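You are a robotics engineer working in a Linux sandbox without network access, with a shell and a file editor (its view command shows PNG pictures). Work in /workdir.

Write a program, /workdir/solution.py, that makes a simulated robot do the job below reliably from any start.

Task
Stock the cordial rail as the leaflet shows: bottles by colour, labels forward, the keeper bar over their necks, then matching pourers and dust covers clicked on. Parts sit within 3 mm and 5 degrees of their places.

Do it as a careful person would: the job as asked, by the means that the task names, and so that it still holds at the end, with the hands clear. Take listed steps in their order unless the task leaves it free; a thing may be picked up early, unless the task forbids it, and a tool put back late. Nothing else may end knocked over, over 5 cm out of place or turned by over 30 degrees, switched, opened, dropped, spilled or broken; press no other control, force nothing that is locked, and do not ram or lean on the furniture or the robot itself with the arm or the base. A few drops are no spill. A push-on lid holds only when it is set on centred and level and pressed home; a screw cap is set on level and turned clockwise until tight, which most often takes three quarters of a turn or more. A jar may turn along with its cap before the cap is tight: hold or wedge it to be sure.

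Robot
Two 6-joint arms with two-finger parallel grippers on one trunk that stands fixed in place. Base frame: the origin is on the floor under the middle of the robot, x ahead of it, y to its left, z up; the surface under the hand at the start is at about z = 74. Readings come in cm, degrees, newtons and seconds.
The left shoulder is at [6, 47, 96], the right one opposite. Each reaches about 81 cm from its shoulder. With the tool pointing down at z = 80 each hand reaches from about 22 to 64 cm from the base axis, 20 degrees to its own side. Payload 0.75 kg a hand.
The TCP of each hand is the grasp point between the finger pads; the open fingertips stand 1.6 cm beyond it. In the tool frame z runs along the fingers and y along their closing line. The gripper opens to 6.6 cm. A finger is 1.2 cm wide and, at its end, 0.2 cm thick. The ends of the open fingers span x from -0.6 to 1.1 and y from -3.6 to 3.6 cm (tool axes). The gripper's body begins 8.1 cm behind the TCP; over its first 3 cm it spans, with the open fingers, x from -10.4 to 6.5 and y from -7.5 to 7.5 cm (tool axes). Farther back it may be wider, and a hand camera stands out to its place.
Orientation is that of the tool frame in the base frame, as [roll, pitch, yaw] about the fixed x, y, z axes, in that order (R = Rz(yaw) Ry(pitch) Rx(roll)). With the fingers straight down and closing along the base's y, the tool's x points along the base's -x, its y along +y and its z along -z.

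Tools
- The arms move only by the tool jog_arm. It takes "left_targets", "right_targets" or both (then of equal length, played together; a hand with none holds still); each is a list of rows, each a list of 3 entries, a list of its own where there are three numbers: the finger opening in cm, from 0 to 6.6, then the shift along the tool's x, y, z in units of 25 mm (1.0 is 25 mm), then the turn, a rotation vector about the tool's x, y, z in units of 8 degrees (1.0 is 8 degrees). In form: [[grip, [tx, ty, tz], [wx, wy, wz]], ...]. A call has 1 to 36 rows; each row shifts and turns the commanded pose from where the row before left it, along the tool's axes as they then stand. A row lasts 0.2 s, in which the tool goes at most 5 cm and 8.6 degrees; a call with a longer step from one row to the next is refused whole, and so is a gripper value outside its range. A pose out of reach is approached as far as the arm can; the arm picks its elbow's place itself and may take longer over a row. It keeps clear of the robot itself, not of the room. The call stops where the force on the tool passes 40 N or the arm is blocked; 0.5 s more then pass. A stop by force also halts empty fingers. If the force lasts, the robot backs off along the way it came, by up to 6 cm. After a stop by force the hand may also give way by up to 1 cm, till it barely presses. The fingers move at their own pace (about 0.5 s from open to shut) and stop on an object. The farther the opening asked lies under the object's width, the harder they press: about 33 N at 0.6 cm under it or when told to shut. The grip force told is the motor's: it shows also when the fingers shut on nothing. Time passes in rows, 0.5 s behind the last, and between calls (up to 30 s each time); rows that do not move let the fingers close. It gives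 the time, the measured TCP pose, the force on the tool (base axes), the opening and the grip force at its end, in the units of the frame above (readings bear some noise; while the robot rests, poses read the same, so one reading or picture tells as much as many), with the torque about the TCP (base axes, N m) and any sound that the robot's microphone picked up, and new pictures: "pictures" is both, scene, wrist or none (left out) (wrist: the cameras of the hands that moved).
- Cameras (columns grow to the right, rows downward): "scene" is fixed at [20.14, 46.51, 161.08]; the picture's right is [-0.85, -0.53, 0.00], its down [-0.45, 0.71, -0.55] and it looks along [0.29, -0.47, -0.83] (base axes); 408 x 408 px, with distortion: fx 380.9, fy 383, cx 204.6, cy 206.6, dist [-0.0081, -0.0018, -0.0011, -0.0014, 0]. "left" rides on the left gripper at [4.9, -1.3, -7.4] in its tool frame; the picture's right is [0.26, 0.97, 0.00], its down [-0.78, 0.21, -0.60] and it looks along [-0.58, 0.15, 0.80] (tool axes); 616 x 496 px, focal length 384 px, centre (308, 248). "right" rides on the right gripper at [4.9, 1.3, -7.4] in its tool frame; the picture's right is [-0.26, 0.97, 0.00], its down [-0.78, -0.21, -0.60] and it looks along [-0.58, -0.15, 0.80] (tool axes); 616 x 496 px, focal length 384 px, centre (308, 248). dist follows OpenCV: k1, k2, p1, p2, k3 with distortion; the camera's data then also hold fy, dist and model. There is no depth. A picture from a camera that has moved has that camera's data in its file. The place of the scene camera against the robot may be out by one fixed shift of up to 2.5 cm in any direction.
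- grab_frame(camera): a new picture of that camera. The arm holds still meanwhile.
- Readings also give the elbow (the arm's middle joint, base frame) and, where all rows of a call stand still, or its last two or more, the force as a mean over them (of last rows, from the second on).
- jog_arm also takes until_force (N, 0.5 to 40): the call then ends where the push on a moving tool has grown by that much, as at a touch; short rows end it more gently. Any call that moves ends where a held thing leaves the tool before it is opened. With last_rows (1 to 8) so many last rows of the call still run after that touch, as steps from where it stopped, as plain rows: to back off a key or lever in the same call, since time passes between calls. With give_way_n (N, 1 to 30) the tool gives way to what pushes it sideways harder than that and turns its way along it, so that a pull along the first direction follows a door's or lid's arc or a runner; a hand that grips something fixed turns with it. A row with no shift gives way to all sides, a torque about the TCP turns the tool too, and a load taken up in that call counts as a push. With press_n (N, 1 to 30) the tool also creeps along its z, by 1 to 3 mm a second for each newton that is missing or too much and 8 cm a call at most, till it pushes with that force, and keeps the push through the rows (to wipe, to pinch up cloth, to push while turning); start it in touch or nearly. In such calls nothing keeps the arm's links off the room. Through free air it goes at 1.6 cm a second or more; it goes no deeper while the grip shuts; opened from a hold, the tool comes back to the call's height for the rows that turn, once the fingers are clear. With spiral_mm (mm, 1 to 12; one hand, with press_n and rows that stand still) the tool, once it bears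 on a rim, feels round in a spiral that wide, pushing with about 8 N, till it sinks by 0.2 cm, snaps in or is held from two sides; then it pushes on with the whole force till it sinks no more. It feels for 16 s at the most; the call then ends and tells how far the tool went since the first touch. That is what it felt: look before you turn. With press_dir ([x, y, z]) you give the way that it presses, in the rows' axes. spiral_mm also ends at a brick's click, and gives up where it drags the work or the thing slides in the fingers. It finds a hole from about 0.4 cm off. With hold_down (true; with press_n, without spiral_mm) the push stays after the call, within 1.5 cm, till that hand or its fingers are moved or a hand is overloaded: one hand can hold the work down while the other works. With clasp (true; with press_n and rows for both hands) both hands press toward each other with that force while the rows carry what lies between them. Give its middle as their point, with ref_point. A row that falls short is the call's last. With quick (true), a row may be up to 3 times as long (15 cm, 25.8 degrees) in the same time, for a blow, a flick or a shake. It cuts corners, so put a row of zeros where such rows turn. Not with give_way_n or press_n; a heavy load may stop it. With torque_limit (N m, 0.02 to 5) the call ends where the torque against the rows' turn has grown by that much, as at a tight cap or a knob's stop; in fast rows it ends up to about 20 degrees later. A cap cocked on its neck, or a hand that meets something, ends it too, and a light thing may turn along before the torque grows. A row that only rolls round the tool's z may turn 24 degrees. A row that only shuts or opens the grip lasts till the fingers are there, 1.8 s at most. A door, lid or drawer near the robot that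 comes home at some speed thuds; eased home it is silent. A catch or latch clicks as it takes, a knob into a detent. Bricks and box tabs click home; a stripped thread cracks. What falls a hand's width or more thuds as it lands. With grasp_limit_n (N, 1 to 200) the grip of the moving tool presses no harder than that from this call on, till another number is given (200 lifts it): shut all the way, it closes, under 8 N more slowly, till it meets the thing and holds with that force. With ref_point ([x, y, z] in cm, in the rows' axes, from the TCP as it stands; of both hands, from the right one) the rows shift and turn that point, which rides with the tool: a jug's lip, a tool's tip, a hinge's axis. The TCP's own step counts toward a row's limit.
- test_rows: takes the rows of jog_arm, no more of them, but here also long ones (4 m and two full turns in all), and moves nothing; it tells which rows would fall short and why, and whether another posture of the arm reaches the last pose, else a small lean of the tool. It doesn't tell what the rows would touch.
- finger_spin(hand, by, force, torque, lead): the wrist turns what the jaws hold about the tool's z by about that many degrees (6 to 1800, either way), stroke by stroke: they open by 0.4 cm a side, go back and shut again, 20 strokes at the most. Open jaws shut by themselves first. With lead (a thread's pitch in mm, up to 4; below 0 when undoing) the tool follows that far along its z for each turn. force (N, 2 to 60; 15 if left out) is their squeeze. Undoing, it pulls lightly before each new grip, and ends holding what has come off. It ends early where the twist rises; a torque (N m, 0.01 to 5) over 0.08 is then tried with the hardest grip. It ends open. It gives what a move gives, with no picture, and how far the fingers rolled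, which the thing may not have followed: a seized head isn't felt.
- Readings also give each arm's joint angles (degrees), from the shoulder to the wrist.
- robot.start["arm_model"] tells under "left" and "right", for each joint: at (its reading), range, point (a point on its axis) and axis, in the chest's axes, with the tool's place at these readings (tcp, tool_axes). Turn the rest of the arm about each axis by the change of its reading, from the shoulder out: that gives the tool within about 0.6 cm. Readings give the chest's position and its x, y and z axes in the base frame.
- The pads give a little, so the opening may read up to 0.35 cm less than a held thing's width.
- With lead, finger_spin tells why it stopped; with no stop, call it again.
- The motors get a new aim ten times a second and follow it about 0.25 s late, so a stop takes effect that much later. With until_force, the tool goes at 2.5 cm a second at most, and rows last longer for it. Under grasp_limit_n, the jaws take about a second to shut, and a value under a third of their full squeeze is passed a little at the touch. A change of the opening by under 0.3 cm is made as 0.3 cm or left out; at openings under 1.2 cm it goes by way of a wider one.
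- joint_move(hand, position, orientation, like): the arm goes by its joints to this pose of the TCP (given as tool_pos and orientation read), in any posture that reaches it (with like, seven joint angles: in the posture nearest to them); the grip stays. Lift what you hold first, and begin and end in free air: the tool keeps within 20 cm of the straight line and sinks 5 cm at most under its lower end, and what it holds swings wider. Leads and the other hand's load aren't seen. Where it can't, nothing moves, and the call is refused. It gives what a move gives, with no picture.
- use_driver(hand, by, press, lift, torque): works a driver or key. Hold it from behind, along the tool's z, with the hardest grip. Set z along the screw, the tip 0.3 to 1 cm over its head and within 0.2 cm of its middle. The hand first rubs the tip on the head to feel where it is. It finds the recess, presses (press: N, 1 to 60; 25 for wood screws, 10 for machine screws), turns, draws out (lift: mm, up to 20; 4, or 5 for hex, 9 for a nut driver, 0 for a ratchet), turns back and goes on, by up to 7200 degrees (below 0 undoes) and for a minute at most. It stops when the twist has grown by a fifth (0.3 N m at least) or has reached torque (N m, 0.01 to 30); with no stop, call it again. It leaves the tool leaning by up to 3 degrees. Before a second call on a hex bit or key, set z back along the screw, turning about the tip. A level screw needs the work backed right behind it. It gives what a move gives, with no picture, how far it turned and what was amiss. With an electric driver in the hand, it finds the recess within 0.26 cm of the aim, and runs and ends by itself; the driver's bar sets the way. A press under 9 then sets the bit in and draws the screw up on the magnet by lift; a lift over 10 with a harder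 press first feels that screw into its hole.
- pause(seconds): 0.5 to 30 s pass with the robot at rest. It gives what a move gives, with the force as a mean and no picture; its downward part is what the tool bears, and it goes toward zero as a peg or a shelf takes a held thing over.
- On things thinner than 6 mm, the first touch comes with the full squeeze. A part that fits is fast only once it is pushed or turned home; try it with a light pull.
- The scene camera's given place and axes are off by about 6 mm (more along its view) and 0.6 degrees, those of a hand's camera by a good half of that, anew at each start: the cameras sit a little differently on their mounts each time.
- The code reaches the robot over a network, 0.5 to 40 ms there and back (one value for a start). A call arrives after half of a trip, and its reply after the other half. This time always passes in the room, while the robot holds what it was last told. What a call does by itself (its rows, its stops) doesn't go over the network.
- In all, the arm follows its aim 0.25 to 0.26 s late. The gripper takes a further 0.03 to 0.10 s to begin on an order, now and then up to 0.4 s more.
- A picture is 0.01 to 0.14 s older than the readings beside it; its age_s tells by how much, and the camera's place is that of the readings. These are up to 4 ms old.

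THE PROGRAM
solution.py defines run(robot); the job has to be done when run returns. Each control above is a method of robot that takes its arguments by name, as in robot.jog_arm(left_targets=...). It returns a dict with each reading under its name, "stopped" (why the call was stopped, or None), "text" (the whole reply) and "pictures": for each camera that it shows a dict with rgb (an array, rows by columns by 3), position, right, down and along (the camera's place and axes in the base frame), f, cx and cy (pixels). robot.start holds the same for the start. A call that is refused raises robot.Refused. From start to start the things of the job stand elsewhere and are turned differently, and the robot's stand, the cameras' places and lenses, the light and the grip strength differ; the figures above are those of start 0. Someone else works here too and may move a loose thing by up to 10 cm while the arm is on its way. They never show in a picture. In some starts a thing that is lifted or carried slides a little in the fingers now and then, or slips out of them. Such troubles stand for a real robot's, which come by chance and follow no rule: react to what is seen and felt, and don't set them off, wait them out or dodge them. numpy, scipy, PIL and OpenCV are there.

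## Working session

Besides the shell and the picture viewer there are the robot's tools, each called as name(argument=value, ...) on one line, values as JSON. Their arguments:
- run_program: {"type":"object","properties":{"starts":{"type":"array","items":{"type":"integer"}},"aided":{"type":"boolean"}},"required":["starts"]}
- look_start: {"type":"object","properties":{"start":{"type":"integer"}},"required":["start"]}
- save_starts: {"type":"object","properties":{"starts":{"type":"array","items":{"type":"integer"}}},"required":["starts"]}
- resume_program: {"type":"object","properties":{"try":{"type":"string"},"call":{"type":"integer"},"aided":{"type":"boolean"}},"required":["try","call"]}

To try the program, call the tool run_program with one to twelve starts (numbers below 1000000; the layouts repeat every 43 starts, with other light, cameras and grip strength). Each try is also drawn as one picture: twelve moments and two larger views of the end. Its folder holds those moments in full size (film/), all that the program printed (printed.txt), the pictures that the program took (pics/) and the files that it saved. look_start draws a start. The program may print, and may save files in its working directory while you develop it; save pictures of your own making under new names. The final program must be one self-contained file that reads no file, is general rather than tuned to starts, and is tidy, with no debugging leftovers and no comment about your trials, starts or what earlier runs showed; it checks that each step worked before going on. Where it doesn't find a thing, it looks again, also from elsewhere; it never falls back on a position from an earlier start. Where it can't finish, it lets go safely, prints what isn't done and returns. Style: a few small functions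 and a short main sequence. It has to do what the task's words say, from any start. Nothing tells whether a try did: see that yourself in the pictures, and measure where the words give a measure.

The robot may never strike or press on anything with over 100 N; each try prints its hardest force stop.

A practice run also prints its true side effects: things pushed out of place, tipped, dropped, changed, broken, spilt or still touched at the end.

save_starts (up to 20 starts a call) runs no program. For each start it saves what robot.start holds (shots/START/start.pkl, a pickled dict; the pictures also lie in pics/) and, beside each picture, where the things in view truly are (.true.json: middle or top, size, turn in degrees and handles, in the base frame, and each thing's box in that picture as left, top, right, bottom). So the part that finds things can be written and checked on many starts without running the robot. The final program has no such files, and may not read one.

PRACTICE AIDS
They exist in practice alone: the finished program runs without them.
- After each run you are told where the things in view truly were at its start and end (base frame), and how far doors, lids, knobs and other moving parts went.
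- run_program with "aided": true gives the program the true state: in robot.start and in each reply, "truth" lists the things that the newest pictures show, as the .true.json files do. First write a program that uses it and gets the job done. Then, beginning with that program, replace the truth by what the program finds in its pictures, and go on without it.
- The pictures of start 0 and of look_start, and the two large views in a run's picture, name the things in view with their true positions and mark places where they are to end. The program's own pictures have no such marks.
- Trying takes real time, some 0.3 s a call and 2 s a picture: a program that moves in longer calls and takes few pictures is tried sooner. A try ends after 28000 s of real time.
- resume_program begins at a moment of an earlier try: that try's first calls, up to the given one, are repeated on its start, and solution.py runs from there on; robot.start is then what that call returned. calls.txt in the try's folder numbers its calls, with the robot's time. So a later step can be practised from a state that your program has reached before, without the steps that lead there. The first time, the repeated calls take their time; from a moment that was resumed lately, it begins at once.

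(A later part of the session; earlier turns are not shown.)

```bash
cd /workdir && wc -l sol/*.py dev/*.py && cat sol/a_geo.py sol/b_see.py
```

```text
   206 sol/a_geo.py
   188 sol/b_see.py
   319 sol/c_things.py
   277 sol/d_arm.py
   192 sol/e_bench.py
   151 sol/f_plan.py
    63 sol/g_act.py
     7 dev/an1.py
    39 dev/cal1.py
    26 dev/cal2.py
    24 dev/cal3.py
    27 dev/cal4.py
    12 dev/cal5.py
    16 dev/cal6.py
    12 dev/cal7.py
    11 dev/calls.py
    24 dev/common.py
    31 dev/ex_base.py
    48 dev/fing.py
    12 dev/fr.py
    17 dev/fr2.py
    18 dev/fr3.py
    71 dev/kin.py
    25 dev/layout.py
    48 dev/log.py
    31 dev/mock.py
    37 dev/off.py
    21 dev/ov.py
    45 dev/prof.py
     7 dev/t_b1.py
     9 dev/t_b2.py
    42 dev/t_cal.py
    16 dev/t_give.py
    12 dev/t_l1.py
    46 dev/t_servo.py
    23 dev/t_servo2.py
    22 dev/t_servo3.py
    18 dev/t_survey.py
    16 dev/trace.py
    67 dev/trk.py
     9 dev/wrap.py
  2285 total
"""Stock the cordial rail: bottles, keeper bar, pourers, dust covers. Units: cm, degrees, newtons."""
from collections import namedtuple

import cv2
import numpy as np
from scipy.ndimage import map_coordinates
from scipy.spatial import ConvexHull
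from scipy.spatial.transform import Rotation

inv, norm = np.linalg.inv, np.linalg.norm
UP = np.array([0., 0., 1.])
TABLE = 74.
rng = np.random.default_rng(0)


class Failed(Exception):
    """A step did not work; the message says which."""


# ---------------------------------------------------------------- geometry

def turn(axis, angle):
    """Poses (4 x 4) turned about a coordinate axis; angle may be an array."""
    a = np.radians(angle)
    M = np.tile(np.eye(4), np.shape(a) + (1, 1))
    i, j = (axis + 1) % 3, (axis + 2) % 3
    M[..., i, i] = M[..., j, j] = np.cos(a)
    M[..., j, i] = np.sin(a)
    M[..., i, j] = -np.sin(a)
    return M


def shift(x=0., y=0., z=0.):
    """Shifted poses; x, y and z may be arrays."""
    xyz = np.stack(np.broadcast_arrays(x, y, z), -1)
    M = np.tile(np.eye(4), xyz.shape[:-1] + (1, 1))
    M[..., :3, 3] = xyz
    return M


def twist(v):
    """The pose of a rotation vector followed by a shift."""
    M = shift(*v[3:6])
    M[:3, :3] = cv2.Rodrigues(np.radians(np.array(v[:3], float)))[0]
    return M


def untwist(M):
    return np.concatenate([Rotation.from_matrix(M[..., :3, :3]).as_rotvec(degrees=True), M[..., :3, 3]], -1)


def apply(M, points):
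    return points @ np.swapaxes(M[..., :3, :3], -1, -2) + M[..., None, :3, 3]


def tool_pose(point, heading=0., tilt=0., roll=0.):
    """The tool at a point, its fingers leaning from straight down toward a heading."""
    return shift(*point) @ turn(2, heading) @ turn(1, 180 - tilt) @ turn(2, roll)


def blend(A, B, t):
    """The pose part way along the straight line from A to B."""
    return A @ twist(untwist(inv(A) @ B) * t)


def jacobian(f, x, h=1e-3):
    r = f(x)
    return r, np.array([(f(x + h * e) - r) / h for e in np.eye(len(x))]).T


def wrap(angle):
    return (angle + 180) % 360 - 180


# -------------------------------------------------------------- kinematics

UPPER, FORE, HAND = (5.955, 0, 30.), 30., 19.98
LOW, HIGH = np.array([-170, -95, 24, -168, 14, -168]), np.array([170, 66, 160, 168, 120, 168])


def shoulder(side):
    """side is -1 for the left arm and 1 for the right."""
    return np.array([6., -47. * side, 96.])


def links(side, q):
    """The poses of elbow, wrist and tool at these joint angles."""
    q = np.moveaxis(q, -1, 0)
    elbow = shift(*shoulder(side)) @ turn(2, side * q[0]) @ turn(1, q[1]) @ shift(*UPPER)
    wrist = elbow @ turn(1, q[2]) @ shift(z=FORE)
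    return elbow, wrist, wrist @ turn(2, side * q[3]) @ turn(1, q[4]) @ turn(2, side * q[5]) @ shift(z=HAND)


def forward(side, q):
    return links(side, q)[2]


def inverse(side, M):
    """Joint angles for tool poses, with the elbow up; NaN where a pose is out of reach."""
    x, y, z = np.moveaxis(M[..., :3, 3] - HAND * M[..., :3, 2] - shoulder(side), -1, 0)
    a, crank, d = norm(UPPER), np.arctan2(UPPER[0], UPPER[2]), np.sqrt(x * x + y * y + z * z)
    with np.errstate(invalid='ignore'):
        q3 = np.degrees(np.arccos((d * d - a * a - FORE ** 2) / (2 * a * FORE)) + crank)
        q2 = np.degrees(np.arctan2(np.hypot(x, y), z) - np.arccos((d * d + a * a - FORE ** 2) / (2 * a * d)) - crank)
    q1 = np.degrees(np.arctan2(y, x))
    W = turn(1, -q2 - q3) @ turn(2, -q1) @ M
    q4, q5, q6 = np.degrees([np.arctan2(W[..., 1, 2], W[..., 0, 2]), np.arccos(np.clip(W[..., 2, 2], -1, 1)),
                             np.arctan2(W[..., 2, 1], -W[..., 2, 0])])
    return np.stack([side * q1, q2, q3, side * q4, q5, side * q6], -1)


# ------------------------------------------------------------------ solids

class Solid:
    """A convex body, as its bounding planes and a ball around it."""

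    def __init__(self, planes, centre, radius):
        self.planes, self.centre, self.radius = planes, centre, radius

    def at(self, M):
        return Solid(self.planes @ inv(M), M[:3, :3] @ self.centre + M[:3, 3], self.radius)

    def distance(self, points):
        planes = self.planes.astype(np.float32)
        heights = planes[:, :3] @ points.reshape(-1, 3).T
        heights += planes[:, 3:]
        return heights.max(0).reshape(points.shape[:-1])

    def hides(self, points, eye):
        """Which points cannot be seen from the eye; the last 2 mm of a ray do not count."""
        a = points @ self.planes[:, :3].T + self.planes[:, 3]
        b = self.planes[:, :3] @ eye + self.planes[:, 3]
        t = a / (a - b + 1e-12)
        enter, leave = np.where(a > b, t, -np.inf).max(-1), np.where(a <= b, t, np.inf).min(-1)
        return (np.maximum(enter, .2 / norm(points - eye, axis=-1)) < np.minimum(leave, 1))


def hull(points):
    points = np.array(points, float)
    centre = (points.min(0) + points.max(0)) / 2
    planes = ConvexHull(points).equations
    _, first = np.unique(planes.round(4), axis=0, return_index=True)
    return Solid(planes[first], centre, norm(points - centre, axis=1).max())


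def grid(xs, ys, zs):
    return np.array([[x, y, z] for x in xs for y in ys for z in zs], float)


def box(xs, ys, zs):
    return hull(grid(xs, ys, zs))


def rings(profile, x=0., y=0., n=10):
    """Points on the circles (radius, height) round an upright axis."""
    a = np.arange(n) * 2 * np.pi / n
    return np.vstack([np.c_[x + r * np.cos(a), y + r * np.sin(a), np.full(n, z)] for r, z in profile])


def post(radius, low, high, x=0., y=0.):
    return hull(rings([(radius, low), (radius, high)], x, y))


def clearance(poses, points, solids, least):
    """Lowers least to the distance from the points, moved to each of the poses, to the solids."""
    middle = points.mean(0)
    middles, radius = apply(poses, middle[None])[:, 0].astype(np.float32), norm(points - middle, axis=1).max()
    least = np.where(np.isnan(middles[:, 0]), -np.inf, least)
    rows, points = poses[:, :3].astype(np.float32), np.c_[points, np.ones(len(points))].astype(np.float32)
    centres = np.array([solid.centre for solid in solids]).reshape(-1, 3)
    outside = np.maximum(np.nanmin(middles, 0, initial=1e3) - centres, centres - np.nanmax(middles, 0, initial=-1e3))
    for solid, gap in zip(solids, norm(outside.clip(0), axis=1) - radius - least.max(initial=0)):
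        near = gap < solid.radius and (solid.distance(middles) < radius + least) & (least > -1)
        if np.any(near):
            least[near] = np.minimum(least[near], solid.distance(points @ np.swapaxes(rows[near], 1, 2)).min(1))
    return least


def finger(side, zs, n=3):
    """Points on the outline of one shut finger at some depths along the tool."""
    points = []
    for z in zs:
        t = min(1., (1.66 - z) / 7.2)
        points.append(grid(np.linspace(-.25 - 2.55 * t, .9 + 1.9 * t, n), side * np.array([0, .24 + 2.1 * t]), [z]))
    return np.vstack(points)


BODY = [grid([-2.4, 0, 2.4], np.linspace(-7.5, 7.5, 9), [-8.1, -10.8]),
        grid([3.8, 6.5], [-2.3, 0, 2.3], [-7.3, -10]),
        grid([-10.9, -8.5, -6], [-2.4, 0, 2.4], [-10.5, -14.2]),
        rings([(3.2, -13), (3.2, -16), (4, -19), (4, -22)], n=6)]
BODY_SOLIDS, FINGER_SOLIDS = [hull(points) for points in BODY], [hull(finger(s, [1.66, -5.5, -8.1])) for s in (-1, 1)]
HAND_POINTS = ([(finger(s, [1.66, 1.25, .8, .3, -.2, -.8, -1.4], 4), s, 0) for s in (-1, 1)] +
               [(finger(s, [-2.2, -3.2, -4.3, -5.5, -6.8], 5), s, .3) for s in (-1, 1)] +
               [(points, 0, .8) for points in BODY])


def hand_solids(opening):
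    return [solid.at(shift(y=s * opening / 2)) for s, solid in zip((-1, 1), FINGER_SOLIDS)] + BODY_SOLIDS


def hand_room(tools, opening, solids, least=2.5):
    """The clearance of a hand at each pose, if under least; its coarser parts count as a little larger than they are."""
    for points, s, extra in HAND_POINTS:
        least = clearance(tools @ shift(y=s * opening / 2), points, solids, least + extra) - extra
    return least

# ------------------------------------------------------------- edge fitting
# An outline is an array with a row for each point: place, tangent, outward direction, and the
# weights on red, green and blue that are greater inside the edge than outside (all 0: any step).

FOCAL, CENTRE, SIZE = 384., np.array([308., 248.]), np.array([616, 496])
DARK, ANY, WARM = np.full(3, -1 / 3), np.zeros(3), np.array([.6, 0, -.6])
SHADES = dict(red=(-20, 14, .36), yellow=(41, 66, .58), green=(75, 150, .33), blue=(200, 260, .28), wood=(18, 66, .25))
CELL = .5
GROUND = grid(np.arange(22, 78, CELL), np.arange(-50, 50, CELL), [TABLE]).reshape(112, 200, 3)


def outline(places, tangents, outward, weights):
    return np.hstack(np.broadcast_arrays(places, tangents, outward, weights))


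def line(a, b, outward, weights, n):
    a, b = np.array(a, float), np.array(b, float)
    return outline(a + np.outer((np.arange(n) + .5) / n, b - a), (b - a) / norm(b - a), outward, weights)


def circle(centre, radius, sense, weights, n):
    a = (np.arange(n) + .5) * 2 * np.pi / n
    out = np.c_[np.cos(a), np.sin(a), 0 * a]
    return outline(centre + radius * out, np.cross(UP, out), sense * out, weights)


def turned(profile, eye, weights, n=40, pitch=.15):
    """The silhouette of a convex turned body; its profile runs from the bottom rim to the top rim."""
    P = np.array([(0, profile[0][1]), *profile, (0, profile[-1][1])], float)
    normals = np.diff(P, axis=0)[:, ::-1] * [1, -1]
    normals /= norm(normals, axis=1)[:, None]
    across, bearing, rows = np.hypot(*eye[:2]), np.arctan2(eye[1], eye[0]), []
    for (r, z), below, above in zip(P[1:-1], normals, normals[1:]):
        rim = circle([0, 0, z], r, 1, weights, n)
        faces = [np.c_[f[0] * rim[:, 6:8], np.full(n, f[1])] for f in (below, above)]
        shown = [(f * (eye - rim[:, :3])).sum(1) > 0 for f in faces]
        rim[:, 6:9] = faces[0] + faces[1]
        rows.append(rim[shown[0] != shown[1]])
    for (r0, z0), (r1, z1), f in zip(P[1:-2], P[2:-1], normals[1:]):
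        c = (r0 - f[1] / f[0] * (eye[2] - z0)) / (across + 1e-9)
        for a in bearing + np.array([-1, 1]) * np.arccos(c) if abs(c) < 1 else []:
            out = np.array([np.cos(a), np.sin(a), 0])
            rows.append(line(r0 * out + z0 * UP, r1 * out + z1 * UP, out, weights, int(abs(z1 - z0) / pitch) + 1))
    return np.vstack(rows)


def moved(M, E):
    return np.c_[apply(M, E[:, :3]), E[:, 3:6] @ M[:3, :3].T, E[:, 6:9] @ M[:3, :3].T, E[:, 9:]]


def project(M, points):
    P = apply(M, points)
    return P[..., :2] / np.maximum(P[..., 2:], 1e-3) * FOCAL + CENTRE


def sample(image, u):
    """The image at the points u, with NaN outside of it."""
    return np.stack([map_coordinates(image[..., c], [u[..., 1], u[..., 0]], order=1, cval=np.nan)
                     for c in range(image.shape[2])], -1)


def find_steps(image, u, normals, weights, reach):
    """How far along each normal the best fitting step in the image lies, and whether there is one."""
    s = np.arange(-reach - 1, reach + 1.01, .5)
    values = sample(image, u[:, None] + normals[:, None] * s[:, None])
    steps, s, i = values[:, :-2] - values[:, 2:], s[1:-1], np.arange(len(u))
    g = np.where(weights.any(1)[:, None], (steps * weights[:, None]).sum(2), norm(steps, axis=2) / 1.7)
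    g = np.nan_to_num(g, nan=-1)
    k = np.clip(np.argmax(np.minimum(g, 20 + g / 4) * (1 - .5 * abs(s) / (reach + 1)), 1), 2, len(s) - 3)
    around = np.arange(-2, 3)
    w = np.clip(g[i[:, None], k[:, None] + around] - .3 * g[i, k][:, None], 0, None)
    d = s[k] + .5 * (w @ around) / (w.sum(1) + 1e-9)
    return d, (g[i, k] > 4) & (abs(d) < reach)


def shades(image):
    """For each shade where the picture has it, once its colour cast is taken out."""
    top, low = image.max(2), image.min(2)
    greys = np.vstack([image[(top > 90) & (top < 250) & (low > .75 * top)], np.ones(3)])
    grey = np.median(greys, 0).astype(np.float32)
    hue, purity, value = cv2.split(cv2.cvtColor(image * (grey.mean() / grey), cv2.COLOR_RGB2HSV))
    masks = {name: ((hue - a) % 360 < b - a) & (purity > least) & (value > 35) for name, (a, b, least) in SHADES.items()}
    masks['dark'] = (value < .45 * grey.mean()) & (purity < .4)
    return {name: cv2.morphologyEx(mask.astype(np.uint8), cv2.MORPH_CLOSE, np.ones((7, 7))) for name, mask in masks.items()}


class View:
    """A picture of a hand's camera, with the arm's state and the solids that block the sight in it."""

    def __init__(self, arm, rgb, blockers=()):
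        self.arm, self.q, self.fix = arm, arm.q, np.eye(4)
        self.image = cv2.GaussianBlur(rgb.astype(np.float32), (0, 0), .6)
        self.shades = shades(self.image)
        self.fingers, self.blockers = hand_solids(arm.width - .1)[:2], list(blockers)

    @property
    def tool(self):
        return self.fix @ self.arm.pose_at(self.q)

    @property
    def camera(self):
        return self.tool @ self.arm.mount

    def sees(self, points, blockers=()):
        tool = self.tool
        return visible(tool @ self.arm.mount, points, [f.at(tool) for f in self.fingers] + self.blockers + list(blockers))

    def has(self, shade, points):
        u = np.clip(project(inv(self.camera), points).round(), 0, SIZE - 1).astype(int)
        return self.shades[shade][u[..., 1], u[..., 0]]

    def ground(self, image, z):
        """An image of this view laid onto a level plane, on the cells of GROUND; NaN where it is not seen."""
        points = GROUND.reshape(-1, 3) + z * UP
        values = sample(image[..., None].astype(np.float32), project(inv(self.camera), points))[:, 0]
        return np.where(self.sees(points), values, np.nan).reshape(GROUND.shape[:2])


def visible(camera, points, solids):
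    """Which points a camera has in its picture, with none of the solids before them."""
    eye = camera[:3, 3]
    seen = (abs(project(inv(camera), points) - CENTRE) < SIZE / 2 - 4).all(1)
    if seen.any():
        middle = points[seen].mean(0)
        ray, radius = middle - eye, norm(points[seen] - middle, axis=1).max()
        for solid in solids:
            t = np.clip((solid.centre - eye) @ ray / (ray @ ray), 0, 1)
            if norm(eye + t * ray - solid.centre) < solid.radius + radius:
                seen[seen] = ~solid.hides(points[seen], eye)
    return seen


class Fit:
    """Moves a pose till the outline that edges(eye) gives lies on the steps in the views.

    spread tells how far the pose may be off, as a turn and a shift along the axes of frame (else its own).
    """

    def __init__(self, views, edges, pose, spread, reach=16, blockers=(), frame=None):
        self.pose, self.bias = pose, 0.
        F = np.eye(4) if frame is None else inv(pose) @ frame
        A = jacobian(lambda v: np.r_[untwist(inv(F) @ twist(v) @ F), v[6]], np.zeros(7))[1]
        prior = A.T @ np.diag(np.r_[spread, .3] ** -2.) @ A
        for r in [r for r in (40, 30, 22, 16, 11, 7, 5, 3, 2, 2) if r <= reach]:
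            found = [self.match(view, edges, r, blockers) for view in views]
            for _ in range(3):
                J, miss, ok = (np.concatenate(a) for a in zip(*[self.linearise(*f) for f in found]))
                w = ok / (1 + (4 * miss / r) ** 2) ** 2 / (r / 3) ** 2
                H = J.T @ (J * w[:, None])
                step = np.linalg.solve(H + prior, J.T @ (w * miss) + prior @ np.r_[untwist(inv(pose) @ self.pose), self.bias])
                self.pose, self.bias = self.pose @ twist(-step), self.bias - step[6]
        self.count = int((ok & (abs(miss) < 1.2)).sum())
        self.share = self.count / max(len(ok), 1)
        self.information = H[:6, :6] - np.outer(H[6, :6], H[6, :6]) / (H[6, 6] + prior[6, 6])

    def match(self, view, edges, reach, blockers):
        to_camera = inv(view.camera)
        M = to_camera @ self.pose
        E = edges(inv(M)[:3, 3])
        E = E[view.sees(apply(self.pose, E[:, :3]), blockers)]
        u = project(M, E[:, :3])
        along, out = (project(M, E[:, :3] + .01 * E[:, k:k + 3]) - u for k in (3, 6))
        n = along[:, ::-1] * [1, -1]
        n *= (np.sign((n * out).sum(1)) / (norm(n, axis=1) + 1e-12))[:, None]
        d, ok = find_steps(view.image, u, n, E[:, 9:], reach)
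        return to_camera, E[:, :3], u + n * d[:, None], n, ok

    def linearise(self, to_camera, X, targets, n, ok):
        M = to_camera @ self.pose
        P = apply(M, X)
        g = (np.c_[n, -(n * P[:, :2]).sum(1) / P[:, 2]] * FOCAL / P[:, 2:]) @ M[:3, :3]
        miss = ((project(M, X) - targets) * n).sum(1) + self.bias
        return np.c_[np.radians(np.cross(X, g)), g, np.ones(len(X))], miss, ok


def best_place(evidence, template, yaws):
    """The level pose at which template(x, y) agrees best with the evidence on the cells of GROUND."""
    r = np.arange(-20, 20.01, CELL)
    x, y = np.meshgrid(r, r, indexing='ij')
    places = []
    for yaw in yaws:
        c, s = np.cos(np.radians(yaw)), np.sin(np.radians(yaw))
        kernel = template(c * x + s * y, c * y - s * x).astype(np.float32)
        score = cv2.filter2D(np.nan_to_num(evidence).astype(np.float32), -1, kernel, borderType=cv2.BORDER_CONSTANT)
        places.append((score.max(), *GROUND.reshape(-1, 3)[score.argmax()], yaw))
    _, x, y, z, yaw = max(places)
    return shift(x, y, z) @ turn(2, yaw)
```

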